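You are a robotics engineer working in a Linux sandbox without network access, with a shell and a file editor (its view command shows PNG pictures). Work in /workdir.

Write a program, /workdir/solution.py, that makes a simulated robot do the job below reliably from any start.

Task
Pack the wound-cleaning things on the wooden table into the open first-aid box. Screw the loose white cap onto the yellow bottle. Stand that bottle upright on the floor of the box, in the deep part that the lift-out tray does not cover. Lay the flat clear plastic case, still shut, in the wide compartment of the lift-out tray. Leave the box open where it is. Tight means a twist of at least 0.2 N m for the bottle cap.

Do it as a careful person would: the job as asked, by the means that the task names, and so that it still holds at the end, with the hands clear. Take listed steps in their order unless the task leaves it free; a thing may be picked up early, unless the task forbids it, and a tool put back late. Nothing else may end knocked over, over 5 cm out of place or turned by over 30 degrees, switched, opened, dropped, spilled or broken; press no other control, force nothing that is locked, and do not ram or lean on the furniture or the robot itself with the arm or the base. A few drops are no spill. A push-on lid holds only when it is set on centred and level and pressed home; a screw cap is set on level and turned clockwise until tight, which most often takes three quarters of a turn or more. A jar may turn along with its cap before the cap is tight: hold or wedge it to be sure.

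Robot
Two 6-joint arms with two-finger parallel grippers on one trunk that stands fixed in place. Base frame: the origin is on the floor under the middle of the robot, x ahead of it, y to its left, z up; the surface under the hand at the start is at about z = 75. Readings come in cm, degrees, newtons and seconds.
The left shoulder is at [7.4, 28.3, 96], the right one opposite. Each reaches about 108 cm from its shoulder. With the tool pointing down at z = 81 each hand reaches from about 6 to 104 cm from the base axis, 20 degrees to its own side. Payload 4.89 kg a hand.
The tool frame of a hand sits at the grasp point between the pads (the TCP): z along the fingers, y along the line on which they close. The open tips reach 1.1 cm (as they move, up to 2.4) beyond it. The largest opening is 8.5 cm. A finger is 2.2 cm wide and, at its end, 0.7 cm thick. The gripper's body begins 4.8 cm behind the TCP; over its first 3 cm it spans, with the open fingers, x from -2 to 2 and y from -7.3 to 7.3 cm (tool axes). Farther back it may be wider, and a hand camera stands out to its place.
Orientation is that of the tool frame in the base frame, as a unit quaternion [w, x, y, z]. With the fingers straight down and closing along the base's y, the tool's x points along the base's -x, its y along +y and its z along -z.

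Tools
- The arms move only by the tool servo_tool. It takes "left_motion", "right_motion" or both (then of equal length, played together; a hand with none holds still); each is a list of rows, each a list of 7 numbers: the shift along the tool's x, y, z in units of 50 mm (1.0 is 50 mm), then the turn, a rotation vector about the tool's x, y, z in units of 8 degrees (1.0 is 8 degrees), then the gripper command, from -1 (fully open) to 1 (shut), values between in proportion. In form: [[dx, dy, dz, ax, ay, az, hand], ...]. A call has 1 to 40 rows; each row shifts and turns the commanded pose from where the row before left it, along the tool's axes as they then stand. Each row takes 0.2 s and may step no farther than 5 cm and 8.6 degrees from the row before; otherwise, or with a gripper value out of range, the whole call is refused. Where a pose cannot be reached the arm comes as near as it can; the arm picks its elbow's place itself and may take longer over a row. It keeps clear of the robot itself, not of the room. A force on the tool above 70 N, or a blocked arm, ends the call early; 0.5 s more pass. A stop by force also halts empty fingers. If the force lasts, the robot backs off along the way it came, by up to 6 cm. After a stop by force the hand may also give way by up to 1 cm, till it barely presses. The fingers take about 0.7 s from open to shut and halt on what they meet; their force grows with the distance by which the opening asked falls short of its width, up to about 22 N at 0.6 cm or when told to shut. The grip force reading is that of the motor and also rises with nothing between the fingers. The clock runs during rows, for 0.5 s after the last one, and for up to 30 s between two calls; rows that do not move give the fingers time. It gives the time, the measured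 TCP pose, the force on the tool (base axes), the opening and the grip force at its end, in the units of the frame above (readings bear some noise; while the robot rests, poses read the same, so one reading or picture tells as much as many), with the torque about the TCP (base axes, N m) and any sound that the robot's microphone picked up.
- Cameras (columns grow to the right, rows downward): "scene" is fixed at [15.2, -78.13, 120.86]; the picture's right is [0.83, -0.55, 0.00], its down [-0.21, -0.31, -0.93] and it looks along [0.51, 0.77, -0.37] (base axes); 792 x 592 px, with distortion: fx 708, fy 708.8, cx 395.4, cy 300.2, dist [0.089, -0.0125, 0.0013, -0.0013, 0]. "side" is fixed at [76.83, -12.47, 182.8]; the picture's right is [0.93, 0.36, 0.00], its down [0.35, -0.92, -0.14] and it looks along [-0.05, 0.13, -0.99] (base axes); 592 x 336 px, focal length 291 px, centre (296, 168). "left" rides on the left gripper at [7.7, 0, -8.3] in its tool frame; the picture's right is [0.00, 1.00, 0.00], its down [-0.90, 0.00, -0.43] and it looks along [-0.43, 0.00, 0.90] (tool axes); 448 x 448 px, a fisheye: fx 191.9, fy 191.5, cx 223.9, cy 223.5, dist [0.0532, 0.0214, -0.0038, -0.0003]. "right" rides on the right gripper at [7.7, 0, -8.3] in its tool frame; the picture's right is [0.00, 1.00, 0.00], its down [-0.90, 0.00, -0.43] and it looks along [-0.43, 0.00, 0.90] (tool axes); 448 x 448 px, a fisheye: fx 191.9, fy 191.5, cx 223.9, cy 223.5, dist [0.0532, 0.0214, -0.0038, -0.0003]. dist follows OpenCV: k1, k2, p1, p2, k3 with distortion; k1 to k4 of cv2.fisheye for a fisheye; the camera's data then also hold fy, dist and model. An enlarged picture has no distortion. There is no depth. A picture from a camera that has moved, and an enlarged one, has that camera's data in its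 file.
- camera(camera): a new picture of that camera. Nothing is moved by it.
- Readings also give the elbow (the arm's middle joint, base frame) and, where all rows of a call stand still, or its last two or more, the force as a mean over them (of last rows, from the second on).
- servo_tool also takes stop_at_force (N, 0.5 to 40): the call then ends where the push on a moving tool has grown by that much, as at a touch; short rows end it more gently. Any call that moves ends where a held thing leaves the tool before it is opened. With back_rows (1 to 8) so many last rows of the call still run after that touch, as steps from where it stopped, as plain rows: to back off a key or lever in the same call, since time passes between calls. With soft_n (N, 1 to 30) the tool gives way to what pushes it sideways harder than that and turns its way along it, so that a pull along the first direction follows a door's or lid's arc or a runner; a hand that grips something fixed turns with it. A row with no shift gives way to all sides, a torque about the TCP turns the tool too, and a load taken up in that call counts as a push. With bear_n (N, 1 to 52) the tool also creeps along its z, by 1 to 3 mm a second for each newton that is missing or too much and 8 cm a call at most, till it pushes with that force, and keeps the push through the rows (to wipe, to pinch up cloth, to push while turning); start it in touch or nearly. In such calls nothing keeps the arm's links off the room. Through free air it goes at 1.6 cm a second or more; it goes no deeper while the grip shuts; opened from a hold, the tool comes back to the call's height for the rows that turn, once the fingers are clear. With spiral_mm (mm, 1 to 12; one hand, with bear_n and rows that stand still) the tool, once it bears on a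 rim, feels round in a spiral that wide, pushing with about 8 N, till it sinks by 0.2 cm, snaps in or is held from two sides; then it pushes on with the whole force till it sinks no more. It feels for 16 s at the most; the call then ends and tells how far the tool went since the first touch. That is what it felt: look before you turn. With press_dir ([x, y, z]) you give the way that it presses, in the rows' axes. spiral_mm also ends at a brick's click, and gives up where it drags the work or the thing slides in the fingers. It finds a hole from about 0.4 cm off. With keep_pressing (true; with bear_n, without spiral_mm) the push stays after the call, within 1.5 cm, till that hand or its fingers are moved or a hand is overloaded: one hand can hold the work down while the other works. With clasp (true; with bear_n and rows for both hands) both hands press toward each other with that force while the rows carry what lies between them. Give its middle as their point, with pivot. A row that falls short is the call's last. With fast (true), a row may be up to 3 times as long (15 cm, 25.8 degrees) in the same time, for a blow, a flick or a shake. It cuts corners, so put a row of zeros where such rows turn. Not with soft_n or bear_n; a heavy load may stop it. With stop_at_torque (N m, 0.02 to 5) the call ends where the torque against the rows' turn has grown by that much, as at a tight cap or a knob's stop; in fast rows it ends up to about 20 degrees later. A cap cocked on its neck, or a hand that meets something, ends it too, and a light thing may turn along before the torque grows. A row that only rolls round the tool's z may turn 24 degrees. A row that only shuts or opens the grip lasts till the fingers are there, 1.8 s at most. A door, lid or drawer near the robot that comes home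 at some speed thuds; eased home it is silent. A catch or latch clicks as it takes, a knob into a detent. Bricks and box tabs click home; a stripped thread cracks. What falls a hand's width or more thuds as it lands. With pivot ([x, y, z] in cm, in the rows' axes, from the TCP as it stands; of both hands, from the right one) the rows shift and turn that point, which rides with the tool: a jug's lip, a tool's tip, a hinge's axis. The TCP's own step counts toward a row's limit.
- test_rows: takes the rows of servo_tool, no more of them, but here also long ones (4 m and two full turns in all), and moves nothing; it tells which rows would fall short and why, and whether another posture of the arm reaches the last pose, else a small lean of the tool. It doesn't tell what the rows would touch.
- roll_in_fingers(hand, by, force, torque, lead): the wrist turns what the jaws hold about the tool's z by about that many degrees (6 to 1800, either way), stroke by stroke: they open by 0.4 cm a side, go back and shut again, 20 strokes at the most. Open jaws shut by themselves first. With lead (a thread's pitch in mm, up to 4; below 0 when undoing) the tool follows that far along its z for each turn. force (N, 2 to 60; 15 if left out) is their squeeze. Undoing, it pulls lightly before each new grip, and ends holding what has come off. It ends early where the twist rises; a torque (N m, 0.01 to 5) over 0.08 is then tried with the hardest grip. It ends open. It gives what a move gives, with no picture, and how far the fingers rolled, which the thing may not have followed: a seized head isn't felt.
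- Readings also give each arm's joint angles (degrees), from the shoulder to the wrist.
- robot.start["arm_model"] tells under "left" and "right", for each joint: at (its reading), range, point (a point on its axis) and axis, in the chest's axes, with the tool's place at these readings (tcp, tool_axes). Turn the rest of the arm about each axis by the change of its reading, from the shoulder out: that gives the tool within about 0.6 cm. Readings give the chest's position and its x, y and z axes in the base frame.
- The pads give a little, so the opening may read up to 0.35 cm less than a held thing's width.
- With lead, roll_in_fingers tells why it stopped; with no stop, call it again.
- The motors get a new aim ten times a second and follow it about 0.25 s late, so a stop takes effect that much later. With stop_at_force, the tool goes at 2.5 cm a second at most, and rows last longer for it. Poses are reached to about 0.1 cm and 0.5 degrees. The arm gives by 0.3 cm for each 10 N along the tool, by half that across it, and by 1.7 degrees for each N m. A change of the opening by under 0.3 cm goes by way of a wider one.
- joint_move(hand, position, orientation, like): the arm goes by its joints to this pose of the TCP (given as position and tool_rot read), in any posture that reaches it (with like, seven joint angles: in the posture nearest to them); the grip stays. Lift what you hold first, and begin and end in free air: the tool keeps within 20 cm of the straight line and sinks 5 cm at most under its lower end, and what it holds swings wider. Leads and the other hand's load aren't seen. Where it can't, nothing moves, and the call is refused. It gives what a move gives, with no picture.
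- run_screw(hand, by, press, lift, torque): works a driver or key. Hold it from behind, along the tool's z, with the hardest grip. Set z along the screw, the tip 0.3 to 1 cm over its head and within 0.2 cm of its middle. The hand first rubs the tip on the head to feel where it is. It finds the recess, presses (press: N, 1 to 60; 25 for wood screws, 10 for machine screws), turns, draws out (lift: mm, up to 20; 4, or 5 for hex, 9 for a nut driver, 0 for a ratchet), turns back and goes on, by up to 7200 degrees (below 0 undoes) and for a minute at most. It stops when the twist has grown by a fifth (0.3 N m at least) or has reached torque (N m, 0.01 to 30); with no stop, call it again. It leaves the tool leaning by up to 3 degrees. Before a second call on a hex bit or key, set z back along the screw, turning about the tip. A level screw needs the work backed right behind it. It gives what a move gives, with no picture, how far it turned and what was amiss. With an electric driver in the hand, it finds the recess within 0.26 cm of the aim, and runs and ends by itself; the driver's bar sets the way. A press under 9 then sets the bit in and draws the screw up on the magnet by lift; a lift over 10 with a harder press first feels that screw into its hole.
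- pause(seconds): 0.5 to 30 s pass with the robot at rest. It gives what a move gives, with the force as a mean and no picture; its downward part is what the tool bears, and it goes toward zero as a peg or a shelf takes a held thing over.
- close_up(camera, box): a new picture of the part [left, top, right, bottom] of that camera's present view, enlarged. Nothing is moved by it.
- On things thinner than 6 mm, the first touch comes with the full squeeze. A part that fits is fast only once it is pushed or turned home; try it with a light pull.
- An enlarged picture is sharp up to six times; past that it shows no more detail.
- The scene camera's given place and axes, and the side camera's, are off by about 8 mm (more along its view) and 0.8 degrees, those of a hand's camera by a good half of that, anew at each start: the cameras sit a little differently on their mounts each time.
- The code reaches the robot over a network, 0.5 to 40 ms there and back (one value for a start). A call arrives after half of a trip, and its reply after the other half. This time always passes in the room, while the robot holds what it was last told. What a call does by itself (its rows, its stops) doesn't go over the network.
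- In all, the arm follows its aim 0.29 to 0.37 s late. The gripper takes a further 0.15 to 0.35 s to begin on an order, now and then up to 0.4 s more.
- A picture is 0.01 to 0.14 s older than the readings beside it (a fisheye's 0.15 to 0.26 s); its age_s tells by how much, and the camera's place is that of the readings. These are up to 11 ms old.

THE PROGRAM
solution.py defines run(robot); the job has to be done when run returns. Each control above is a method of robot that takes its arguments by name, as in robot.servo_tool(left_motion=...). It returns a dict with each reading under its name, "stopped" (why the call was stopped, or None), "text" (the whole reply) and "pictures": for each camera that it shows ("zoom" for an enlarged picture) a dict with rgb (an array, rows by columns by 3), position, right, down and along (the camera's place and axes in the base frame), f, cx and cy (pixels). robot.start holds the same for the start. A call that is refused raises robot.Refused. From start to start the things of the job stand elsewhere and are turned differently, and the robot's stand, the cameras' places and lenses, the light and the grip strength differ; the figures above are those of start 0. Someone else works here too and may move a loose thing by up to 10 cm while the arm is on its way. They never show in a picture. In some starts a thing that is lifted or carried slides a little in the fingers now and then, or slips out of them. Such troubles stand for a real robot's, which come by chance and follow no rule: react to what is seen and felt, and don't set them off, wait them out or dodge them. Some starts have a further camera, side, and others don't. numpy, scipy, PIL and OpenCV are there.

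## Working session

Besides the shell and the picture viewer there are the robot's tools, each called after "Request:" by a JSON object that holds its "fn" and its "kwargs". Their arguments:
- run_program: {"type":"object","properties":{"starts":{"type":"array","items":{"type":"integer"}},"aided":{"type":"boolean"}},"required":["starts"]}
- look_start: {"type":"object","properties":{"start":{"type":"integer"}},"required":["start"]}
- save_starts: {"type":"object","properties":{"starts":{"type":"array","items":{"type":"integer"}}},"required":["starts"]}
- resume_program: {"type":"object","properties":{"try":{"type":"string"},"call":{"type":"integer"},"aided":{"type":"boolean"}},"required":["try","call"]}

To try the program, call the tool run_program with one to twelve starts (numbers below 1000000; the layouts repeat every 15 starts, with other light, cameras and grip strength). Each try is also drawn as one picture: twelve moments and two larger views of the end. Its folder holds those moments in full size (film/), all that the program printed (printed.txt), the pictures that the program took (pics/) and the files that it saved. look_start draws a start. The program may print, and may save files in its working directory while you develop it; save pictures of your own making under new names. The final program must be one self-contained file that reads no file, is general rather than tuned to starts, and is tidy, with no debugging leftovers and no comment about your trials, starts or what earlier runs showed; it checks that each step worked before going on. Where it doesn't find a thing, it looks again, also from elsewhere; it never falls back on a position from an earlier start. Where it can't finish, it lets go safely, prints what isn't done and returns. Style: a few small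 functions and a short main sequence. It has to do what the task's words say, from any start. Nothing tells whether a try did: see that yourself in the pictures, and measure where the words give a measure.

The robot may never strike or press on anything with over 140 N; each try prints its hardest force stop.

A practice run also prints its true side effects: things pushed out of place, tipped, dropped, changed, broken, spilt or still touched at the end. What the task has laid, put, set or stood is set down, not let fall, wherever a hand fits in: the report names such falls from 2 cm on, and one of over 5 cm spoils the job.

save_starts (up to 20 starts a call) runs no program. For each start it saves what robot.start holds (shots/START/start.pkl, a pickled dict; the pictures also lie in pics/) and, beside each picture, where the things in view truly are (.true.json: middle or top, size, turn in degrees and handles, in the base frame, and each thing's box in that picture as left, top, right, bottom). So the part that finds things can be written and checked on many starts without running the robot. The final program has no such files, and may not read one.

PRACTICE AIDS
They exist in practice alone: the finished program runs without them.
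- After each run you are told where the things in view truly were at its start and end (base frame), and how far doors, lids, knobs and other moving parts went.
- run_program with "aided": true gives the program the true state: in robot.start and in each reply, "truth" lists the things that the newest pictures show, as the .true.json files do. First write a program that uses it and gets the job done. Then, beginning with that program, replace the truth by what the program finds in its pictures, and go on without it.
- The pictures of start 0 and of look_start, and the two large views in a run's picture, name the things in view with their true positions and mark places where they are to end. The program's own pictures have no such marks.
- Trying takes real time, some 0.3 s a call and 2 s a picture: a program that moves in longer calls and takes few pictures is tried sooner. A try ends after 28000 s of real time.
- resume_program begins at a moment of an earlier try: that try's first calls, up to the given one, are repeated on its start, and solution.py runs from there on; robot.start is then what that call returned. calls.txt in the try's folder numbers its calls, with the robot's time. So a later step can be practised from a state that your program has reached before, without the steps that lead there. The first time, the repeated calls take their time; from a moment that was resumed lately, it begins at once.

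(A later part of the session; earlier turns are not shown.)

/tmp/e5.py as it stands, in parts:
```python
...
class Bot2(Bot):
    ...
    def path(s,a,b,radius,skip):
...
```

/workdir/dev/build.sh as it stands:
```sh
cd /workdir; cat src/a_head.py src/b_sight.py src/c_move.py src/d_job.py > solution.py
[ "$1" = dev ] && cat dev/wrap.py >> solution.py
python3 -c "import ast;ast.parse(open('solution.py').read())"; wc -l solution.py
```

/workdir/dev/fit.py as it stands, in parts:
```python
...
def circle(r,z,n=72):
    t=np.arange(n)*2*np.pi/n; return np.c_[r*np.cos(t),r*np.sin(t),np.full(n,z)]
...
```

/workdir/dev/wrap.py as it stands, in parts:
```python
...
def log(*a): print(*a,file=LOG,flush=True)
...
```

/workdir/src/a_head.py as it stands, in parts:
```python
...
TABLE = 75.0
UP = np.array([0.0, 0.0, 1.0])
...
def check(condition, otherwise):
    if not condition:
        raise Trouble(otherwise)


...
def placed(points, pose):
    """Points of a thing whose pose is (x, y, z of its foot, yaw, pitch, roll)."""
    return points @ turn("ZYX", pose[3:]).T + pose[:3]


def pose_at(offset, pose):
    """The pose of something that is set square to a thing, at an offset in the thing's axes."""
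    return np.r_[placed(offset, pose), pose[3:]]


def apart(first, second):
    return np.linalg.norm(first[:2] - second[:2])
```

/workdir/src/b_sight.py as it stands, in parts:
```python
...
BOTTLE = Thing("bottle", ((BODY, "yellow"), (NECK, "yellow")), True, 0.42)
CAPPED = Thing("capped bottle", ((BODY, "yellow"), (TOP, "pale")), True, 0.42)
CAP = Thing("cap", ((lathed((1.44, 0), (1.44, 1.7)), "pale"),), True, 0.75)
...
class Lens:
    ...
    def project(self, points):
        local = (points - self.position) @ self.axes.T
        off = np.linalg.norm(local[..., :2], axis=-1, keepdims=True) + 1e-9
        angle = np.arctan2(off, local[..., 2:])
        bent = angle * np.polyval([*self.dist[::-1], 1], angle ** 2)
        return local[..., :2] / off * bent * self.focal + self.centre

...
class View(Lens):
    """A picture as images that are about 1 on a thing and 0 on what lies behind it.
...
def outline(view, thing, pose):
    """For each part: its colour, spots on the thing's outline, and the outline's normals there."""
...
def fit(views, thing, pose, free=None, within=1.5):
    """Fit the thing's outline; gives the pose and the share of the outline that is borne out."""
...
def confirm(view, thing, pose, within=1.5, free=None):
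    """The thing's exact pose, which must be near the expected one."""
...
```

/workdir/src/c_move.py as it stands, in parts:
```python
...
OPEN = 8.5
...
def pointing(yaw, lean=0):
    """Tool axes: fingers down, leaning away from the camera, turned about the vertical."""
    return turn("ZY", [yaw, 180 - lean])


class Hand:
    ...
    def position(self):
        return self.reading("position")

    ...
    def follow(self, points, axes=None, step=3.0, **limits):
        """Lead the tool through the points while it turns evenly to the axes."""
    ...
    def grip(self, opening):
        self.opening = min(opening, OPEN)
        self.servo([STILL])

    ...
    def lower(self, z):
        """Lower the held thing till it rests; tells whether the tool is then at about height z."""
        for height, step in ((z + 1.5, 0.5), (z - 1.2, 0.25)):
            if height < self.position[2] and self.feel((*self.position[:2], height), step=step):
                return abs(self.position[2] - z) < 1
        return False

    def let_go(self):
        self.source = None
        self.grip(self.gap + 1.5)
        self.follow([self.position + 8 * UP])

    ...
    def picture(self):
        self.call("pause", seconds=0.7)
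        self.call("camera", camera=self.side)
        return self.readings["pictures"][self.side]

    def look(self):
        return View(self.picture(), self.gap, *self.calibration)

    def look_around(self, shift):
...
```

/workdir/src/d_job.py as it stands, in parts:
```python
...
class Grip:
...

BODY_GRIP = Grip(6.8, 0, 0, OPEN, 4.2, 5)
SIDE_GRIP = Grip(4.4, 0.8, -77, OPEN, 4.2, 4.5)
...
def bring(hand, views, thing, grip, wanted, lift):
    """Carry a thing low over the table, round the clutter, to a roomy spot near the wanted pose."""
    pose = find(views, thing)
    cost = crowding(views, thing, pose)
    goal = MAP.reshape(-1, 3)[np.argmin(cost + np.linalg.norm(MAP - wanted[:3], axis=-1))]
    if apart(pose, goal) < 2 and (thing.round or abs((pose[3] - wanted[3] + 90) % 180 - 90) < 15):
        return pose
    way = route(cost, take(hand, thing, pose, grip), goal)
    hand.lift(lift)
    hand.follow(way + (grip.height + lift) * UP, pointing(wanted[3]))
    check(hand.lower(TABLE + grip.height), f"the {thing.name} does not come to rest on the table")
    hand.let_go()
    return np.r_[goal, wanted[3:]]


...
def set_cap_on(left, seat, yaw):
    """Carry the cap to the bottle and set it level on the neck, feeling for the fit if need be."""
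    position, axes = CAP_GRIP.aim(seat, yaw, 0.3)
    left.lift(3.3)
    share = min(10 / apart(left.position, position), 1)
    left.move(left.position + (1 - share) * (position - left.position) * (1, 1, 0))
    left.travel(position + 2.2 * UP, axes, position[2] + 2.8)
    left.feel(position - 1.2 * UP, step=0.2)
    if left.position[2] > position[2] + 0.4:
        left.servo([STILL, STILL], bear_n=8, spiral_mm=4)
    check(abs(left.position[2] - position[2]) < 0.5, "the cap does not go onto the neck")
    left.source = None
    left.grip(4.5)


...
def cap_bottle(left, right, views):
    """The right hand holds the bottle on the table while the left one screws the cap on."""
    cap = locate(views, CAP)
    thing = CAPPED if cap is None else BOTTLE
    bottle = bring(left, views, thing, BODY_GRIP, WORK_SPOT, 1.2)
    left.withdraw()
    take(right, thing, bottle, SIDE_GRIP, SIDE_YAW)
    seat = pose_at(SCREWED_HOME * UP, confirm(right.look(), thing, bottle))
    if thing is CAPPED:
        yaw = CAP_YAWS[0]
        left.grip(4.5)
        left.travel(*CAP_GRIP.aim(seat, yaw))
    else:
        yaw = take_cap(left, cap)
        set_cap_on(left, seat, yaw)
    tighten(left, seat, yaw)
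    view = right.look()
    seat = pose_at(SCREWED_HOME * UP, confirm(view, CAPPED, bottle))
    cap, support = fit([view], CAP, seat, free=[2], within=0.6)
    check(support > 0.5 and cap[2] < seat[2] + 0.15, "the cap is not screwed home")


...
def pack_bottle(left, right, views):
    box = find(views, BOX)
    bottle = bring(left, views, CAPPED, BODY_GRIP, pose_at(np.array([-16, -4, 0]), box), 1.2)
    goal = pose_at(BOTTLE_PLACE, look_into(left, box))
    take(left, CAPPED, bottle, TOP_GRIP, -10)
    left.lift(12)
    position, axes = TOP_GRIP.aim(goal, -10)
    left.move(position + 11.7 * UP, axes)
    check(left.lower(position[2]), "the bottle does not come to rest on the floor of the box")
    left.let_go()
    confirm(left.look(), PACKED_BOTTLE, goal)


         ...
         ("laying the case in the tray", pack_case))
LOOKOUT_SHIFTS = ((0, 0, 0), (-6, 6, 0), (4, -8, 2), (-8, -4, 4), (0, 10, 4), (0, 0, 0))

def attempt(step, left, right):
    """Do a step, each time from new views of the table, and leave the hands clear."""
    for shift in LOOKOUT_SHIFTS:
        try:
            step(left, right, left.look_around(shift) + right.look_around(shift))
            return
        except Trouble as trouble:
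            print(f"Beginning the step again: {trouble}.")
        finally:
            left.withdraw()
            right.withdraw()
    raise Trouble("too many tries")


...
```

```bash
cd /workdir && grep -n "" runs/015_start29/log.txt | cut -c1-300 | sed -n '18,125p' | grep -v "gap8.5"
```

```text
21:   FIT#11 bottle x1 [60.   28.72 75.    0.    0.    0.  ] sup 0.77 d0.03 bottle[60.0, 28.7] z75.0 y-178 t0
23:   FIT#12 bottle x1 [59.97 28.69 75.    0.    0.    0.  ] sup 0.96 d0.04 bottle[60.0, 28.7] z75.0 y-178 t0
25:   FIT#13 bottle x1 [59.94 28.68 75.    0.    0.    0.  ] sup 0.97 d0.03 bottle[60.0, 28.7] z75.0 y-178 t0
26:  81.4 l n1 [59.98 28.73 81.79] yaw0 gap4.17 F [-0.6 -0.3  0.2] T [ 0.02 -0.03  0.01] j6 0   bottle[60.0, 28.7] z75.0 y-178 t0 cap[67.0, 17.9] z75.0 y-90 t0 case[79.5, -46.1] z75.0 y76 t0
27:   ROUTE [59.94 28.68] -> [43.5  2. ] wanted [43.5  2. ] least room 8.0
28:  82.6 l n3 [60.02 28.82 83.07] yaw0 gap4.17 F [ 0.5 -0.1 -1.2] T [-0.02  0.   -0.01] j6 -0   bottle[60.1, 28.8] z76.3 y-178 t0 cap[67.0, 17.9] z75.0 y-90 t0 case[79.5, -46.1] z75.0 y76 t0
29:  85.8 l n13 [43.36  1.93 82.97] yaw0 gap4.17 F [-0.3 -1.  -0.4] T [-0.03  0.01 -0.02] j6 33   bottle[44.2, 1.9] z75.0 y-180 t0 cap[67.0, 17.9] z75.0 y-90 t0 case[79.5, -46.1] z75.0 y76 t0
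30:  86.8 l n12 [43.36  1.93 82.96] yaw0 gap4.17 F [ 1.4 -0.5 -1. ] T [-0.02 -0.02 -0.02] j6 33 {'stop_at_force': 3} stopped in row 2 (left hand): the force on the tool changed by as much as w bottle[44.2, 1.9] z75.0 y-180 t0 cap[67.0, 17.9] z75.0 y-90 t0 case[79.5, -46.1] z75.0 y76 t0
31:TROUBLE the bottle does not come to rest on the table
32:  88.6 l n6 [43.54  2.02 93.78] yaw0 gap4.17 F [-0.2  0.2 -0.8] T [ 0.02 -0.01  0.02] j6 33   bottle[44.4, 2.0] z85.6 y-180 t2 cap[67.0, 17.9] z75.0 y-90 t0 case[79.5, -46.1] z75.0 y76 t0
33:  91.8 l n13 [60.01 28.4  93.94] yaw0 gap4.17 F [ 0.1 -0.5 -1.4] T [0.   0.01 0.03] j6 0   bottle[60.9, 28.4] z85.7 y-180 t2 cap[67.0, 17.9] z75.0 y-90 t0 case[79.5, -46.1] z75.0 y76 t0
34:  93.4 l n5 [59.86 28.68 85.57] yaw0 gap4.17 F [-0.2  0.4 -0.3] T [-0.04  0.01  0.02] j6 0   bottle[60.7, 28.7] z77.4 y-180 t2 cap[67.0, 17.9] z75.0 y-90 t0 case[79.5, -46.1] z75.0 y76 t0
35:  95.4 l n7 [59.86 28.82 83.35] yaw0 gap4.17 F [-1.3 -0.3 -0.3] T [-0.04 -0.01  0.  ] j6 -0 {'stop_at_force': 3}  bottle[60.7, 28.8] z75.2 y-180 t2 cap[67.0, 17.9] z75.0 y-90 t0 case[79.5, -46.1] z75.0 y76 t0
36:  96.5 l n14 [59.94 28.89 83.2 ] yaw0 gap4.17 F [ 0.2 -1.8  0.2] T [-0.02 -0.04 -0.01] j6 -0 {'stop_at_force': 3} stopped in row 3 (left hand): the force on the tool changed by as much as w bottle[60.8, 28.9] z75.0 y-180 t2 cap[67.0, 17.9] z75.0 y-90 t0 case[79.5, -46.1] z75.0 y76 t0
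37:  97.7 l n1 [59.94 28.89 83.2 ] yaw0 gap5.65 F [ 0.4 -0.2 -0.1] T [ 0.01  0.01 -0.01] j6 -0  
38:  99.3 l n5 [60.02 28.67 91.16] yaw0 gap5.65 F [ 0.5  0.2 -0.6] T [-0.03  0.01  0.02] j6 0  
39: 101.7 l n9 [ 51.97  42.13 104.04] yaw-0 gap5.65 F [-0.4  0.2  0.2] T [-0.02  0.01  0.01] j6 -17  
40: 102.9 l n3 [ 52.    41.96 104.03] yaw0 gap5.65 F [-0.5 -0.7  0.1] T [-0.02 -0.04  0.02] j6 -17  
54:   FIT#23 cap x10 [67. 18. 75.  0.  0.  0.] sup 0.95 d0.00 cap[67.0, 17.9] z75.0 y-90 t0
55:   FIT#23 bottle x10 [60.57 28.82 75.    0.    0.    0.  ] sup 0.96 d0.33 bottle[60.6, 28.9] z75.0 y-180 t0
59:   FIT#24 bottle x1 [60.63 28.85 75.    0.    0.    0.  ] sup 0.80 d0.07 bottle[60.6, 28.9] z75.0 y-180 t0
61:   FIT#25 bottle x1 [60.56 28.87 75.    0.    0.    0.  ] sup 0.93 d0.07 bottle[60.6, 28.9] z75.0 y-180 t0
63:   FIT#26 bottle x1 [60.53 28.86 75.    0.    0.    0.  ] sup 0.95 d0.04 bottle[60.6, 28.9] z75.0 y-180 t0
64: 173.4 l n1 [60.49 28.92 81.9 ] yaw-0 gap4.17 F [-1.   0.  -0.5] T [0.   0.   0.02] j6 -0   bottle[60.6, 28.9] z75.0 y-180 t0 cap[67.0, 17.9] z75.0 y-90 t0 case[79.5, -46.1] z75.0 y76 t0
65:   ROUTE [60.53 28.86] -> [43.  2.] wanted [43.  2.] least room 8.0
66: 174.7 l n3 [60.49 28.91 83.07] yaw-0 gap4.17 F [ 0.  -0.5 -1.4] T [0.02 0.   0.03] j6 -0   bottle[60.6, 28.9] z76.2 y-180 t0 cap[67.0, 17.9] z75.0 y-90 t0 case[79.5, -46.1] z75.0 y76 t0
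67: 178.1 l n14 [42.93  2.01 83.03] yaw-0 gap4.17 F [2.1 0.2 0.2] T [0.04 0.01 0.02] j6 33   bottle[43.0, 2.0] z76.1 y-180 t0 cap[67.0, 17.9] z75.0 y-90 t0 case[79.5, -46.1] z75.0 y76 t0
68: 180.1 l n12 [43.11  2.   81.89] yaw-0 gap4.17 F [ 0.  -0.5 -0.5] T [-0.03 -0.01 -0.01] j6 33 {'stop_at_force': 3} stopped in row 7 (left hand): the force on the tool changed by as much as w bottle[43.2, 2.0] z75.0 y-180 t0 cap[67.0, 17.9] z75.0 y-90 t0 case[79.5, -46.1] z75.0 y76 t0
69: 181.3 l n1 [43.11  2.   81.89] yaw-0 gap5.69 F [ 0.3 -0.3  0.7] T [ 0.    0.01 -0.01] j6 33  
70: 182.9 l n5 [43.06  1.9  89.82] yaw-0 gap5.69 F [ 0.3  0.4 -0.2] T [ 0.01  0.01 -0.02] j6 33  
71: 184.1 l n3 [43.04  1.93 90.99] yaw-0 gap5.69 F [0.4 0.5 0.4] T [0.   0.02 0.  ] j6 33  
72: 188.1 l n17 [ 51.87  42.16 103.91] yaw0 gap5.69 F [ 0.1 -0.3  0.4] T [-0.05 -0.01  0.  ] j6 -17  
73: 189.3 l n3 [ 52.01  42.   104.06] yaw-0 gap5.69 F [ 0.2  0.3 -0.1] T [0.   0.   0.01] j6 -17  
78:   FIT#27 bottle x1 [43.21  2.02 75.    0.    0.    0.  ] sup 1.00 d0.21 bottle[43.2, 2.0] z75.0 y-180 t0
80:   FIT#28 bottle x1 [43.27  1.98 75.    0.    0.    0.  ] sup 1.00 d0.06 bottle[43.2, 2.0] z75.0 y-180 t0
82:   FIT#29 bottle x1 [43.26  1.99 75.    0.    0.    0.  ] sup 1.00 d0.01 bottle[43.2, 2.0] z75.0 y-180 t0
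83: 209.6 r n1 [43.52  1.38 79.57] yaw-68 gap4.26 F [ 0.7 -0.2  0.6] T [-0.03 -0.04 -0.01] j6 45   bottle[43.3, 2.0] z75.0 y-180 t0 cap[67.0, 17.9] z75.0 y-90 t0 case[79.5, -46.1] z75.0 y76 t0
84:   FIT#30 bottle x1 [43.35  1.98 75.    0.    0.    0.  ] sup 0.65 d0.35 bottle[43.3, 2.0] z75.0 y-180 t0
85: 212.2 l n1 [ 51.98  42.   104.08] yaw-0 gap5.52 F [-0.1 -0.4 -0.7] T [ 0.   -0.02  0.01] j6 -17  
86: 215.4 l n13 [66.94 18.06 91.11] yaw60 gap5.52 F [-0.2  0.2  0.1] T [ 0.   -0.02 -0.01] j6 70  
87: 216.8 l n4 [67.05 18.14 85.95] yaw60 gap5.52 F [ 0.6 -0.3  0.3] T [0.03 0.   0.03] j6 70  
88:   FIT#31 cap x1 [67.02 18.01 75.    0.    0.    0.  ] sup 1.00 d0.02 cap[67.0, 17.9] z75.0 y-90 t0
89: 221.7 l n15 [67.04 17.77 79.73] yaw60 gap5.52 F [-0.1  0.2 -0.3] T [ 0.   -0.02  0.  ] j6 70 {'stop_at_force': 3} 
90:   FIT#32 cap x1 [66.99 18.03 75.    0.    0.    0.  ] sup 1.00 d0.03 cap[67.0, 17.9] z75.0 y-90 t0
91: 224.8 l n6 [67.02 18.12 77.89] yaw60 gap5.52 F [ 0.   0.6 -0.2] T [0.01 0.04 0.  ] j6 70 {'stop_at_force': 3} 
92:   FIT#33 cap x1 [66.98 18.02 75.    0.    0.    0.  ] sup 1.00 d0.01 cap[67.0, 17.9] z75.0 y-90 t0
93: 228.1 l n1 [67.02 18.12 77.9 ] yaw60 gap2.71 F [-0.8  0.8  1.6] T [0. 0. 0.] j6 70   bottle[43.3, 2.0] z75.0 y-180 t0 cap[66.9, 17.9] z75.0 y-91 t0 case[79.5, -46.1] z75.0 y76 t0
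94: 229.5 l n4 [67.01 18.12 81.33] yaw60 gap2.71 F [ 0.1  0.6 -0.8] T [-0.01  0.01  0.01] j6 70   bottle[43.2, 2.0] z75.0 y-180 t0 cap[67.0, 17.9] z78.4 y-91 t0 case[79.5, -46.1] z75.0 y76 t0
95: 231.9 l n9 [51.56  7.59 81.23] yaw60 gap2.71 F [-0.3 -0.3 -1. ] T [-0.03  0.01  0.02] j6 84   bottle[43.2, 2.0] z75.0 y-180 t0 cap[51.5, 7.4] z78.4 y-91 t0 case[79.5, -46.1] z75.0 y76 t0
96: 233.5 l n5 [51.44  7.5  88.99] yaw60 gap2.71 F [0.3 0.2 0.3] T [-0.03 -0.01  0.  ] j6 84   bottle[43.3, 2.0] z75.0 y-180 t0 cap[51.4, 7.3] z86.1 y-91 t0 case[79.5, -46.1] z75.0 y76 t0
97: 235.3 l n6 [43.55  2.17 88.98] yaw60 gap2.71 F [-0.6  0.1 -0.8] T [ 0.02 -0.02  0.05] j6 93   bottle[43.3, 2.0] z75.0 y-180 t0 cap[43.5, 2.0] z86.1 y-91 t0 case[79.5, -46.1] z75.0 y76 t0
98: 236.5 l n3 [43.37  1.99 88.36] yaw60 gap2.71 F [-0.2  0.2  0.7] T [0.02 0.02 0.04] j6 93   bottle[43.3, 2.0] z75.0 y-180 t0 cap[43.3, 1.8] z85.5 y-91 t0 case[79.5, -46.1] z75.0 y76 t0
99: 238.5 l n19 [43.33  1.78 87.39] yaw60 gap2.71 F [-0.5  0.5  0.4] T [0.02 0.03 0.01] j6 93 {'stop_at_force': 3} stopped in row 7 (left hand): the force on the tool changed by as much as w bottle[43.3, 2.0] z75.0 y-180 t0 cap[43.3, 1.6] z84.5 y-91 t0 case[79.5, -46.1] z75.0 y76 t0
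100: 245.2 l n2 [43.33  2.14 86.19] yaw60 gap2.71 F [-0.4  0.3 -0.3] T [ 0.07 -0.01 -0.01] j6 93 {'bear_n': 8, 'spiral_mm': 4} stopped in row 2 (left hand): it sank and bears again, or is held from two  bottle[43.3, 2.0] z75.0 y-180 t0 cap[43.3, 1.9] z83.3 y-91 t0 case[79.5, -46.1] z75.0 y76 t0
101:       TEXT ['the left tool went since the first touch: [0.01, 0.39, -1.19]']
102: 246.6 l n1 [43.36  2.11 86.2 ] yaw60 gap4.53 F [-0.5  0.  -0.1] T [-0.01  0.01  0.  ] j6 93  
103: 247.8 l n3 [43.37  1.97 85.91] yaw60 gap4.53 F [ 0.2  0.1 -0.4] T [ 0.    0.01 -0.04] j6 93  
104: 249.8 l n1 [43.35  1.98 85.91] yaw60 gap2.72 F [-0.8  0.3  0.2] T [0.03 0.06 0.01] j6 93   bottle[43.3, 2.0] z75.0 y-180 t0 cap[43.3, 1.9] z83.3 y-91 t0 case[79.5, -46.1] z75.0 y76 t0
105: 256.4 l n30 [43.31  2.   85.72] yaw-120 gap2.72 F [-1.8  0.7  5.8] T [-0.03  0.07  0.02] j6 -87 {'bear_n': 5, 'stop_at_torque': 0.25}  bottle[43.3, 2.0] z75.0 y-180 t0 cap[43.3, 2.1] z83.1 y90 t0 case[79.5, -46.1] z75.0 y76 t0
106: 258.2 l n1 [43.3   2.01 85.73] yaw-120 gap4.52 F [-0.3 -0.6 -0.1] T [-0.04  0.    0.  ] j6 -87  
107: 261.8 l n15 [43.4   1.97 85.56] yaw-30 gap4.52 F [-1.   0.3 -0.3] T [0.   0.   0.01] j6 2  
108: 265.4 l n15 [43.39  1.96 86.02] yaw60 gap4.52 F [-0.6 -0.1  0. ] T [-0.01  0.01 -0.03] j6 93  
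109: 266.8 l n1 [43.35  1.98 86.01] yaw60 gap2.73 F [-1.5  0.7  0.3] T [0.03 0.04 0.03] j6 93   bottle[43.3, 2.0] z75.0 y-180 t0 cap[43.3, 2.1] z83.2 y90 t0 case[79.5, -46.1] z75.0 y76 t0
110: 273.4 l n30 [43.36  2.   85.86] yaw-109 gap2.73 F [-0.8  0.3  0.9] T [-0.02  0.06 -0.21] j6 -76 {'bear_n': 5, 'stop_at_torque': 0.25} stopped in row 29 (left hand): the torque grew by the amount asked; the com bottle[43.3, 2.0] z75.0 y-180 t0 cap[43.4, 1.9] z83.0 y-79 t0 case[79.5, -46.1] z75.0
111: 275.2 l n6 [43.36  1.99 85.86] yaw-112 gap2.73 F [ 0.2 -0.9  0.3] T [-0.01 -0.02  0.32] j6 -79   bottle[43.3, 2.0] z75.0 y179 t0 cap[43.4, 1.9] z83.0 y-82 t0 case[79.5, -46.1] z75.0 y76 t0
112: 277.0 l n6 [43.38  1.96 85.86] yaw-116 gap2.73 F [0.7 0.1 0.3] T [0.   0.   0.39] j6 -83   bottle[43.4, 2.0] z75.0 y179 t0 cap[43.4, 1.9] z83.0 y-86 t0 case[79.5, -46.1] z75.0 y76 t0
113: 278.2 l n1 [43.38  1.96 85.86] yaw-116 gap4.21 F [ 0.   0.7 -1.1] T [-0.02  0.    0.  ] j6 -84  
114: 279.8 l n5 [43.32  1.96 93.99] yaw-116 gap4.21 F [ 0.   0.2 -0.3] T [-0.01  0.01 -0.01] j6 -84  
115:   FIT#34 capped bottle x1 [43.  2. 75.  0.  0.  0.] sup 0.00 d0.00 bottle[43.3, 2.0] z75.0 y180 t0
116:TROUBLE the capped bottle is not seen where it should be
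117: 285.4 l n19 [ 52.11  42.   103.99] yaw-0 gap4.21 F [-0.6  0.5  0.9] T [ 0.01  0.   -0.03] j6 -17  
118: 286.6 l n3 [ 52.05  41.92 104.05] yaw0 gap4.21 F [-0.5 -0.7  0. ] T [-0.01  0.02  0.04] j6 -17  
120: 289.2 r n1 [43.61  1.36 79.58] yaw-68 gap5.76 F [ 0.3  0.  -0.5] T [ 0.01 -0.02  0.  ] j6 46  
121: 290.9 r n5 [43.54  1.33 87.61] yaw-68 gap5.76 F [-0.8  0.7  0.1] T [ 0.03 -0.03  0.01] j6 46  
122: 292.3 r n4 [43.66  1.28 90.94] yaw-68 gap5.76 F [ 0.3 -0.7  0. ] T [-0.01  0.02  0.  ] j6 46  
123: 296.3 r n17 [ 54.89 -39.98 104.06] yaw-0 gap5.76 F [ 0.1  0.7 -0.5] T [-0.06 -0.01  0.01] j6 -14  
124: 297.5 r n3 [ 54.97 -40.01 103.96] yaw-0 gap5.76 F [ 0.2 -0.6  0.3] T [ 0.   -0.01  0.  ] j6 -14  
```

```bash
cd /workdir && cat dev/pm.py; cat dev/ld.py; cat > dev/v.py <<'EOF'
import sys,pickle,numpy as np,cv2
sys.path.insert(0,'/workdir')
src=''.join(open(f'/workdir/src/{n}.py').read() for n in ('a_head','b_sight','c_move','d_job'))
exec(src,globals())
np.set_printoptions(precision=2,suppress=True,linewidth=200)
def load(f):
    p=pickle.load(open(f,'rb')); return p,View(p,p['gap'],*p['cal'])
def draw(p,v,thing,pose,S=2):
    ims=[cv2.resize(p['rgb'][:,:,::-1].copy(),None,fx=S,fy=S)]
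    for c in sorted({c for _,c in thing.parts}):
        im=np.nan_to_num(np.clip(v.images[c],0,1),nan=.3); ims.append(cv2.resize(cv2.cvtColor(np.uint8(im*255),cv2.COLOR_GRAY2BGR),None,fx=S,fy=S))
    for c,sp,n in outline(v,thing,pose):
        for q in v.project(placed(sp,pose)):
            for im in ims: cv2.circle(im,(int(q[0]*S+S/2),int(q[1]*S+S/2)),1,(0,0,255),-1)
    return np.hstack(ims)
EOF
python3 - <<'EOF'
exec(open('/workdir/dev/v.py').read())
rows=[]
for f in ('runs/015_start29/034_right.pkl','runs/015_start27/021_right.pkl'):
    p,v=load(f); t=p['T']['antiseptic bottle']; pose=np.r_[t['centre'][:2],75,0,0,0]
    print(fit([v],CAPPED,pose))
    rows.append(draw(p,v,CAPPED,pose,1))
cv2.imwrite('/tmp/a.png',np.vstack(rows))
EOF
```

```text
import sys,pickle,numpy as np,cv2
cols,size=int(sys.argv[1]),int(sys.argv[2]); ims=[]
for f in sys.argv[3:]:
    im=pickle.load(open(f,'rb'))['rgb'][...,::-1].astype(np.float32); im=np.clip(im*235/np.percentile(im,99),0,255).astype(np.uint8)
    im=cv2.resize(im,(size,size),interpolation=cv2.INTER_AREA); cv2.putText(im,f.split('/')[-1][:-4],(3,12),0,.4,(0,255,255)); ims.append(im)
while len(ims)%cols: ims.append(ims[0]*0)
cv2.imwrite('/tmp/a.png',np.vstack([np.hstack(ims[i:i+cols]) for i in range(0,len(ims),cols)]))
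import sys,glob,pickle,os,time
exec(open('/workdir/src/a_head.py').read()+open('/workdir/src/b_sight.py').read())
np.set_printoptions(precision=2,suppress=True,linewidth=170)
def wrap(a,p=360): return (a+p/2)%p-p/2
def load(f): return pickle.load(open(f,'rb'))
RUNS=sorted(glob.glob('/workdir/runs/01[12]_start*'))
def overs(d,h): return [load(f) for f in sorted(glob.glob(f'{d}/*_{h}_over.pkl'))]
def cal(d,h):
    f=f'{d}/fix_{h}.npy'
    if not os.path.exists(f): np.save(f,mount_error(overs(d,h)))
    if (d,h) not in WOOD: WOOD[d,h]=wood_hues(overs(d,h))
    return np.load(f)[:6],WOOD[d,h]
WOOD={}
def view(f,gap=8.5):
    p=load(f); v=View(p,gap,*cal(os.path.dirname(f),p['hand'])); v.T=p['T']; v.rgb=p['rgb']; v.tcp=p['tcp']; v.f=f; return v
def true(v,n):
    t=v.T[n]; return np.array([*t['centre'][:2],t['foot_top_z'][0],t['yaw'],0,0])
def draw(v,thing,pose,half=110):
    im=v.rgb[...,::-1].astype(np.float32); im=np.clip(im*235/np.percentile(im,99),0,255).astype(np.uint8); im[np.isnan(v.images['pale'])]//=2
    k=400/(2*half); c=v.project(placed(thing.parts[0][0],pose)).mean(0); M=np.array([[k,0,200-k*c[0]],[0,k,200-k*c[1]]]); im=cv2.warpAffine(im,M,(400,400),flags=cv2.INTER_CUBIC)
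    for col,sp,n in outline(v,thing,pose):
        (_,_,tg,_,_),_,_=edges(v,col,sp,n,pose,.3)
        for p in tg: cv2.circle(im,tuple(((p-c)*k+200).round().astype(int).tolist()),1,(0,255,0),-1)
        for p in v.project(placed(sp,pose)): cv2.circle(im,tuple(((p-c)*k+200).round().astype(int).tolist()),1,(0,0,255),-1)
    cv2.putText(im,'/'.join(v.f.split('/')[-2:])[4:-4],(3,12),0,.4,(0,255,255)); return im
def sheet(ims,cols=4):
    ims=list(ims)
    while len(ims)%cols: ims.append(ims[0]*0)
    cv2.imwrite('/tmp/a.png',np.vstack([np.hstack(ims[i:i+cols]) for i in range(0,len(ims),cols)]))
(array([43.39,  1.87, 75.  ,  0.  ,  0.  ,  0.  ]), 0.0)
(array([43.88,  2.43, 75.  ,  0.  ,  0.  ,  0.  ]), np.float64(0.5))
```

View /tmp/a.png

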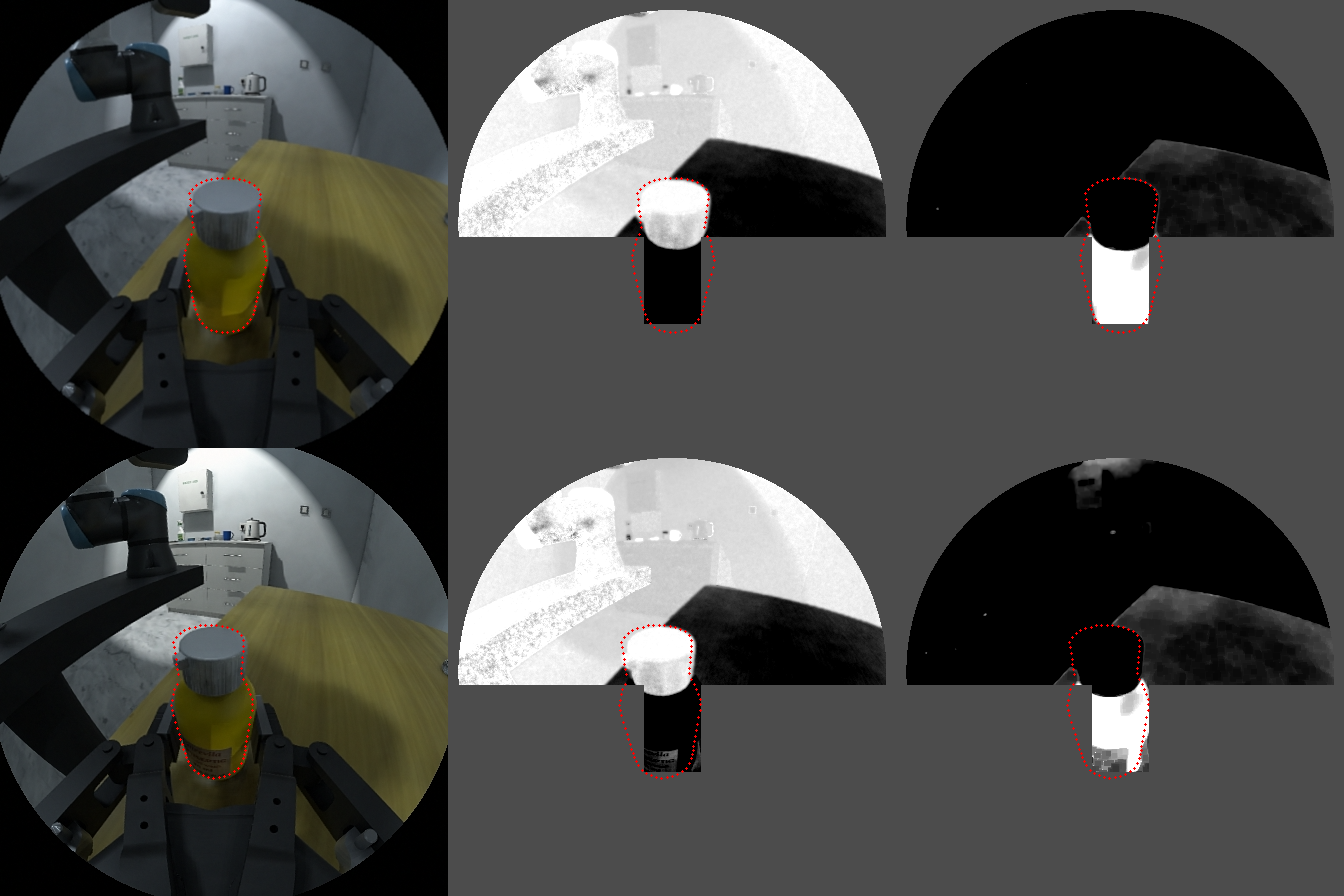

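```bash
cd /workdir && python3 - <<'EOF'
exec(open('/workdir/dev/v.py').read())
import glob
for f in sorted(glob.glob('runs/01[345]_start*/*_right.pkl')):
    p=pickle.load(open(f,'rb'))
    if p['gap']>5 or p['cal'] is None: continue
    t=p['T']['antiseptic bottle']; c=p['T']['bottle cap']; pose=np.r_[t['centre'][:2],75,0,0,0]
    capped=c['foot_top_z'][0]>82; th=CAPPED if capped else BOTTLE
    out=[]
    for gap in (p['gap'],OPEN):
        v=View(p,gap,*p['cal']); q,s=fit([v],th,pose+[.3,-.2,0,0,0,0]); o=f'{(q-pose)[:2]} s{s:.2f}'
        if capped:
            cq,cs=fit([v],CAP,pose_at(8*UP,q),free=[2],within=.6); o+=f' cap dz{cq[2]-c["foot_top_z"][0]:.2f} s{cs:.2f}'
        out.append(o)
    print(f[5:-10],'C' if capped else 'B',' || '.join(out))
EOF
```

```text
013_start15/017 B [-0.01  0.02] s0.75 || [-0.04  0.05] s0.80
013_start15/021 C [ 0.01 -0.04] s0.68 cap dz-0.00 s0.88 || [-0.01  0.02] s0.73 cap dz-0.04 s0.90
014_start16/017 B [0.03 0.13] s0.55 || [-0.02  0.22] s0.84
014_start16/021 C [0.14 0.03] s0.60 cap dz0.00 s0.92 || [0.12 0.03] s0.73 cap dz0.00 s0.88
014_start17/017 B [ 0.03 -0.  ] s0.80 || [0.01 0.04] s0.89
014_start17/021 C [ 0.08 -0.02] s0.80 cap dz-0.00 s0.92 || [0.07 0.03] s0.77 cap dz-0.03 s0.92
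014_start18/017 B [-0.02  0.03] s0.93 || [-0.04  0.07] s0.94
014_start18/021 C [ 0.02 -0.11] s0.75 cap dz-0.02 s0.89 || [ 0.02 -0.07] s0.81 cap dz-0.04 s0.92
014_start19/017 B [0.09 0.06] s0.88 || [0.08 0.07] s0.97
014_start19/021 C [ 0.07 -0.03] s0.85 cap dz-0.01 s0.88 || [ 0.04 -0.  ] s0.90 cap dz-0.04 s0.87
014_start20/017 B [ 0.11 -0.01] s0.85 || [0.1  0.01] s0.96
014_start20/021 C [ 0.09 -0.03] s0.82 cap dz-0.05 s0.89 || [ 0.08 -0.  ] s0.87 cap dz-0.06 s0.91
014_start21/017 B [0.03 0.22] s0.93 || [0.  0.3] s0.90
014_start21/021 C [-0.04  0.14] s0.65 cap dz-0.03 s0.68 || [-0.04  0.19] s0.63 cap dz-0.06 s0.71
014_start22/017 B [0.01 0.07] s0.72 || [-0.01  0.11] s0.88
014_start22/021 C [0.03 0.34] s0.63 cap dz0.00 s0.94 || [-0.06  0.3 ] s0.65 cap dz0.02 s0.83
015_start21/017 B [0.11 0.09] s0.82 || [0.09 0.15] s0.82
015_start21/021 C [0.06 0.11] s0.68 cap dz-0.05 s0.73 || [0.06 0.15] s0.63 cap dz-0.08 s0.75
015_start23/017 B [0.06 0.04] s0.85 || [0.05 0.09] s0.97
015_start23/021 C [0.   0.03] s0.78 cap dz-0.02 s0.90 || [-0.01  0.08] s0.88 cap dz-0.05 s0.92
015_start24/017 B [ 0.14 -0.04] s0.96 || [ 0.13 -0.03] s0.95
015_start24/021 C [ 0.08 -0.05] s0.91 cap dz-0.04 s0.91 || [ 0.05 -0.03] s0.85 cap dz-0.05 s0.91
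015_start25/030 B [0.19 0.05] s0.98 || [0.16 0.09] s0.97
015_start25/047 B [ 0.17 -0.02] s0.88 || [0.15 0.02] s0.94
015_start25/051 C [ 0.17 -0.06] s0.76 cap dz-0.01 s0.76 || [0.14 0.04] s0.85 cap dz-0.09 s0.84
015_start26/017 B [ 0.07 -0.05] s0.57 || [0.05 0.01] s0.81
015_start26/021 C [ 0.11 -0.18] s0.57 cap dz0.01 s0.91 || [ 0.11 -0.15] s0.63 cap dz-0.01 s0.89
015_start27/017 B [0.23 0.05] s0.75 || [0.18 0.12] s0.82
015_start27/021 C [ 0.18 -0.07] s0.50 cap dz0.01 s0.64 || [ 0.19 -0.09] s0.56 cap dz0.04 s0.65
015_start28/017 B [0.03 0.02] s0.68 || [0.   0.07] s0.92
015_start28/021 C [ 0.06 -0.06] s0.70 cap dz0.00 s0.92 || [ 0.06 -0.04] s0.85 cap dz-0.01 s0.91
015_start29/030 B [ 0.05 -0.02] s0.65 || [0.02 0.02] s0.98
015_start29/034 C [ 0.12 -0.14] s0.00 cap dz0.03 s0.73 || [ 0.1 -0.1] s0.72 cap dz0.00 s0.75
015_start29/048 C [0.06 0.  ] s0.00 cap dz-0.03 s0.73 || [0.05 0.08] s0.76 cap dz-0.09 s0.73
015_start29/062 C [ 0.1  -0.04] s0.00 cap dz-0.01 s0.71 || [0.08 0.06] s0.78 cap dz-0.09 s0.74
015_start29/076 C [ 0.07 -0.03] s0.00 cap dz-0.01 s0.70 || [0.06 0.03] s0.76 cap dz-0.06 s0.75
015_start29/090 C [ 0.06 -0.08] s0.45 cap dz-0.01 s0.71 || [0.03 0.03] s0.72 cap dz-0.09 s0.74
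015_start29/091 C [ 0.09 -0.15] s0.00 cap dz0.00 s0.71 || [ 0.09 -0.13] s0.69 cap dz-0.01 s0.75
```

```bash
cd /workdir && for d in 009_start6 010_start0 010_start6 011_start2 011_start3 012_start13; do echo "== $d"; grep -B3 -A2 "left the tool" runs/$d/log.txt | cut -c1-210; done
```

```text
== 009_start6
right to [ 61.  -41.6  84. ] err [-0.02  0.21  0.11] [0.07 0.09 0.02] F [-0.8, 0.4, 0.4] T [0.03, 0.0, -0.01] gap 6.57 34.3 t 47.0
      truth clear plastic case [60.8, -41.3, 82.8] 102.0 0 [81.7, 84.0] {}
      truth clear case lid [60.8, -41.3, 84.4] None None None {'handles': [[64.1, -40.6, 84.1]], 'moves': 'turns', 'axis': [0.21, -0.98, 0.0], 'pivot': [57.7, -42.0, 84.0], 'now': -0.0, 'shut_open': [0.0, 95.0]
STOP stopped in row 20 (right hand): the held thing left the tool; the commanded pose is now the measured one
right to [45. 10. 84.] err [-0.05 -0.1  -0.38] [-0.46 -0.23 -0.23] F [0.8, -0.7, 0.0] T [0.05, 0.01, -0.03] gap 0.01 28.3 t 53.3
right to [45.  10.  78.2] err [-0.02 -0.02 -0.09] [ 0.34 -0.11 -0.23] F [1.0, 0.2, 0.4] T [-0.03, 0.03, -0.02] gap 0.01 27.5 t 54.7
== 010_start0
   MOVED clear plastic case [45.2, 8.1, 76.1] [44.9, 13.3, 76.1] 1.0 0.0 0 t 178.6
left to [44.84  8.09 78.45] err [0.08 0.13 0.37] [ 1.18 -0.05 -0.18] F [-0.5, 3.6, 13.2] T [0.59, 0.15, -0.02] gap 8.67 1.8 t 178.6
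   MOVED clear plastic case [44.9, 13.3, 76.1] [44.7, 10.3, 76.1] 0.0 0.0 0 t 180.4
STOP stopped in row 1 (left hand): the held thing left the tool; the commanded pose is now the 
== 010_start6
right to [ 61.02 -41.71  80.76] err [-0.05  0.12 -0.07]  F [0.5, -0.2, -0.4] T [0.02, 0.02, -0.01] gap 6.56 34.7 t 159.0
path clearance 9.5
      held case [-14.68   2.59   4.76] yaw 114.0 tilt 0 z [75.0, 77.3] t 161.0 gap 0.0
STOP stopped in row 6 (right hand): the held thing left the tool; the commanded pose is now the
right to [ 47.67 -28.12  88.76] err [ 0.09 -0.03  0.  ]  F [-0.1, 0.1, 0.2] T [0.0, 0.02, 0.01] gap 0.0 24.9 t 162.7
== 011_start2
path clearance 8.0
      held case [0.15 0.18 2.37] yaw 0.0 tilt 0 z [78.2, 80.5] t 296.9 gap 6.6
      held case [3.41 0.13 4.94] yaw 12.0 tilt 0 z [75.0, 77.3] t 299.5 gap 0.0
STOP stopped in row 5 (left hand): the held thing left the tool; the commanded pose is now the 
left to [73.02 21.4  95.  ] err [-0.02  0.02 -0.06]  F [-0.7, 0.3, 0.8] T [0.03, 0.03, 0.01] gap 0.0 30.4 t 301.6
left gap 8.5 -> 8.52 0.1 F [-0.2, 0.1, 0.3] T [-0.01, -0.01, -0.01]
== 011_start3
path clearance 9.5
      held case [ 0.1  -0.12  1.48] yaw 151.0 tilt 0 z [78.1, 80.4] t 231.6 gap 6.56
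      held case [-0.2  -2.11  4.65] yaw 171.0 tilt 0 z [75.0, 77.3] t 234.4 gap 0.01
STOP stopped in row 6 (right hand): the held thing left the tool; the commanded pose is now the
right to [45.06  3.04 95.  ] err [-0.03 -0.13  0.01]  F [0.0, 0.4, 0.1] T [0.0, 0.01, 0.01] gap 0.01 30.6 t 236.4
right gap 8.5 -> 8.51 0.1 F [0.0, -0.1, 0.1] T [0.02, 0.03, -0.02]
== 012_start13
left to [44.55  7.76 81.6 ] err [0.   0.01 0.05]  F [-0.3, 0.4, -1.0] T [0.02, 0.01, -0.04] gap 6.58 37.3 t 288.6
path clearance 8.0
      held case [10.06 -3.59  3.42] yaw -178.0 tilt 0 z [75.0, 77.3] t 290.8 gap 0.0
STOP stopped in row 6 (left hand): the held thing left the tool; the commanded pose is now the 
left to [59.81 16.55 95.  ] err [ 0.05 -0.05  0.02]  F [-0.1, 0.0, 0.3] T [0.01, 0.03, 0.04] gap 0.0 30.5 t 292.9
left gap 8.5 -> 8.52 0.1 F [-0.8, -0.7, 0.3] T [0.0, 0.01, 0.0]
```

```bash
cd /workdir && cat > dev/held.py <<'EOF'
import sys,re
# for each hold: thing, height offsets between hand and thing over the calls
for d in sys.argv[1:]:
    holds=[];cur={}
    for l in open(d+'/log.txt'):
        m=re.match(r'\s*[\d.]+ ([lr]) n\d+ \[\s*(\S+)\s+(\S+)\s+([\d.]+)\s*\].*gap([\d.]+)',l)
        if not m: continue
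        h=m[1]; T={n:tuple(map(float,v)) for n,*v in re.findall(r'(bottle|cap|case)\[(\S+), (\S+)\] z([\d.]+) y\S+ t(\d+)',l)}
        if not T: cur.pop(h,None); continue
        g=float(m[5]); x,y,z=map(float,m.group(2,3,4))
        if h not in cur:
            n='case' if g>6 else 'bottle' if g>3.9 else 'cap'
            cur[h]=[h,n,[]]; holds.append(cur[h])
        t=T.get(cur[h][1])
        if t: cur[h][2].append((t[2]-75,z-t[2],t[3],g))
    out=[]
    for h,n,s in holds:
        if len(s)>2 and max(a[0] for a in s)-min(a[0] for a in s)>0.5:
            out.append(f'{h}{n}(up{max(a[0] for a in s):.0f} slide{max(a[1] for a in s)-s[0][1]:.2f} t{max(a[2] for a in s):.0f}'+(' OUT' if s[-1][3]<1 else '')+')')
    print(d[5:],' '.join(out))
EOF
python3 dev/held.py runs/01[345]_start*
```

```text
013_start15 lbottle(up1 slide0.05 t0) lcap(up11 slide0.04 t0) lbottle(up1 slide0.03 t1) lcap(up20 slide0.04 t1) rcase(up3 slide0.07 t0) lcase(up12 slide0.06 t1)
014_start16 lbottle(up1 slide0.04 t1) lcap(up11 slide0.05 t0) lbottle(up1 slide0.04 t1) lcap(up20 slide0.02 t1) rcase(up4 slide0.02 t0) lcase(up12 slide0.10 t1)
014_start17 lbottle(up1 slide0.06 t0) lcap(up11 slide0.04 t0) lbottle(up1 slide0.01 t1) lcap(up20 slide0.03 t2) rcase(up3 slide0.05 t0) lcase(up12 slide0.04 t0)
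014_start18 lbottle(up1 slide0.03 t0) lcap(up11 slide0.05 t0) lbottle(up1 slide0.00 t0) lcap(up20 slide0.02 t1) rcase(up3 slide0.02 t0) lcase(up12 slide0.00 t0)
014_start19 lbottle(up1 slide0.00 t0) lcap(up11 slide0.03 t0) lbottle(up1 slide0.05 t0) lcap(up20 slide0.03 t2) rcase(up3 slide0.03 t0) lcase(up12 slide0.04 t1)
014_start20 lbottle(up1 slide0.03 t0) lcap(up11 slide0.05 t1) lbottle(up1 slide0.00 t0) lcap(up20 slide0.00 t1) rcase(up3 slide0.12 t1) lcase(up12 slide0.08 t0)
014_start21 lbottle(up1 slide0.05 t0) lcap(up11 slide0.06 t0) lbottle(up1 slide0.08 t1) lcap(up20 slide0.01 t1) rcase(up3 slide0.12 t1)
014_start22 lbottle(up1 slide0.02 t0) lcap(up11 slide0.00 t1) lbottle(up1 slide0.02 t0) lcap(up20 slide0.00 t1) rcase(up3 slide3.34 t0 OUT) rcase(up3 slide0.01 t0) lcase(up12 slide0.07 t0)
015_start21 lbottle(up1 slide0.05 t0) lcap(up11 slide0.00 t0) lbottle(up1 slide0.04 t1) lcap(up20 slide0.02 t1) rcase(up3 slide0.04 t0) lcase(up12 slide0.12 t1)
015_start23 lbottle(up1 slide0.02 t0) lcap(up11 slide0.06 t0) lbottle(up1 slide0.02 t0) lcap(up20 slide0.00 t1) rcase(up3 slide0.09 t1) lcase(up12 slide0.07 t0)
015_start24 lbottle(up1 slide0.02 t0) lcap(up11 slide0.04 t1) lbottle(up11 slide1.32 t1) lbottle(up1 slide0.54 t1) lcap(up20 slide0.03 t1) rcase(up3 slide0.10 t1) lcase(up12 slide0.12 t1)
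015_start25 lbottle(up11 slide1.34 t2) lbottle(up1 slide0.05 t0) lcap(up11 slide0.71 t1) lcap(up11 slide0.00 t0) lbottle(up1 slide0.53 t0) lcap(up20 slide0.05 t1) rcase(up3 slide0.08 t0) lcase(up12 slide0.02 t1)
015_start26 lbottle(up1 slide0.01 t0) lcap(up11 slide0.00 t0) lbottle(up1 slide0.04 t0) lcap(up20 slide0.05 t1) rcase(up3 slide0.06 t0) lcase(up12 slide0.06 t0)
015_start27 lbottle(up1 slide0.50 t0) lcap(up11 slide0.01 t1) lbottle(up11 slide1.49 t2) lbottle(up11 slide1.35 t26) lbottle(up11 slide1.48 t1) lbottle(up11 slide1.41 t1) lbottle(up1 slide0.98 t37)
015_start28 lbottle(up1 slide0.01 t0) lcap(up11 slide0.00 t0) lbottle(up11 slide1.31 t2) lbottle(up1 slide0.04 t0) lcap(up20 slide0.05 t1) rcase(up3 slide3.13 t0 OUT) rcase(up3 slide3.35 t0 OUT) rcase(up3 slide3.28 t0 OUT) lcase(up12 slide0.09 t1)
015_start29 lbottle(up11 slide1.45 t2) lbottle(up1 slide0.03 t0) lcap(up11 slide0.03 t0)
```

```bash
cd /workdir && python3 - <<'EOF'
import re
def sub(f,a,b):
    s=open(f).read(); assert s.count(a)==1,(f,a,s.count(a)); open(f,'w').write(s.replace(a,b))
d='src/d_job.py'; c='src/c_move.py'
sub(d,"BODY_GRIP = Grip(6.8, 0, 0, OPEN, 4.2, 5)","BODY_GRIP = Grip(5.6, 0, 0, OPEN, 4.2, 5.7)")
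sub(d,'''    hand.follow(way + (grip.height + lift) * UP, pointing(wanted[3]))
    check(hand.lower(TABLE + grip.height), f"the {thing.name} does not come to rest on the table")
    hand.let_go()
''','''    limits = {"stop_at_force": 3} if thing.round else {}    # a bottle that drags would tip
    hand.follow(way + (grip.height + lift) * UP, pointing(wanted[3]), **limits)
    check(hand.lower(TABLE + grip.height), f"the {thing.name} does not come to rest on the table")
    hand.let_go()
    check(apart(hand.position, goal) < 1.5, f"the {thing.name} was set down on the way")
''')
sub(c,'''        """Lower the held thing till it rests; tells whether the tool is then at about height z."""''',
      '''        """Lower the held thing till it rests; tells if that is near z, or higher by a slide."""''')
sub(c,"return abs(self.position[2] - z) < 1\n","return -1 < self.position[2] - z < 1.7\n")
sub(c,'''    def look(self):
        return View(self.picture(), self.gap, *self.calibration)
''','''    def look(self, fingers_hide=True):
        return View(self.picture(), self.gap if fingers_hide else OPEN, *self.calibration)
''')
sub(d,"confirm(right.look(), thing, bottle))","confirm(right.look(fingers_hide=False), thing, bottle))")
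sub(d,"    view = right.look()\n","    view = right.look(fingers_hide=False)\n")
sub(d,"check(support > 0.5 and cap[2]","check(support > 0.35 and cap[2]")
sub(d,"check(abs(left.position[2] - position[2]) < 0.5,","check(-0.5 < left.position[2] - position[2] < 0.9,")
sub(d,"WORK_SPOT, 1.2)","WORK_SPOT, 1)")
sub(d,"-4, 0]), box), 1.2)","-4, 0]), box), 1)")
sub(d,"(0, 10, 4), (0, 0, 0))","(0, 10, 4))")
sub(d,"for shift in LOOKOUT_SHIFTS:","for shift in 2 * LOOKOUT_SHIFTS:")
EOF
sh dev/build.sh dev; awk 'length>100' src/*.py; grep -n -B3 -A3 "does not go onto" runs/015_start25/log.txt | cut -c1-260
```

```text
741 solution.py
    labels, _ = ndimage.label(ndimage.binary_opening(top_view(views, "pale", 0) < 0.5, iterations=4))
    sound = [(support * likeness, pose) for pose, support, likeness in fits if support > thing.doubt]
99- 244.4 l n20 [42.16  2.16 88.04] yaw60 gap2.72 F [ 0.6 -0.5  1.6] T [ 0.02 -0.03  0.  ] j6 93 {'stop_at_force': 3} stopped in row 5 (left hand): the force on the tool changed by as much as w bottle[42.0, 2.1] z75.0 y-128 t0 cap[42.2, 2.0] z84.5 y-94 t0 case
100- 248.9 l n2 [42.08  2.21 86.83] yaw60 gap2.72 F [ 0.1 -0.5  0.4] T [0.04 0.   0.  ] j6 93 {'bear_n': 8, 'spiral_mm': 4} stopped in row 2 (left hand): it sank and bears again, or is held from two  bottle[42.0, 2.2] z75.0 y-128 t0 cap[42.0, 2.1] z83.3 y-94 t
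101-       TEXT ['the left tool went since the first touch: [-0.11, 0.07, -1.18]']
102:TROUBLE the cap does not go onto the neck
103- 250.3 l n4 [42.06  2.24 89.89] yaw60 gap2.72 F [-0.3  0.3 -0.3] T [0.01 0.01 0.01] j6 93   bottle[42.0, 2.2] z75.0 y-128 t0 cap[42.0, 2.1] z86.3 y-94 t0 case[55.3, -25.1] z75.0 y107 t0
104- 253.3 l n12 [62.04 23.08 89.87] yaw60 gap2.72 F [0.6 0.3 0.9] T [0.   0.05 0.  ] j6 66   bottle[42.1, 2.2] z75.0 y-128 t0 cap[62.0, 22.9] z86.3 y-94 t1 case[55.3, -25.1] z75.0 y107 t0
105- 255.0 l n5 [61.97 23.07 81.87] yaw60 gap2.72 F [ 0.1 -0.3 -0.1] T [-0.03  0.01  0.04] j6 66   bottle[42.1, 2.2] z75.0 y-128 t0 cap[61.9, 22.9] z78.3 y-94 t0 case[55.3, -25.1] z75.0 y107 t0
```

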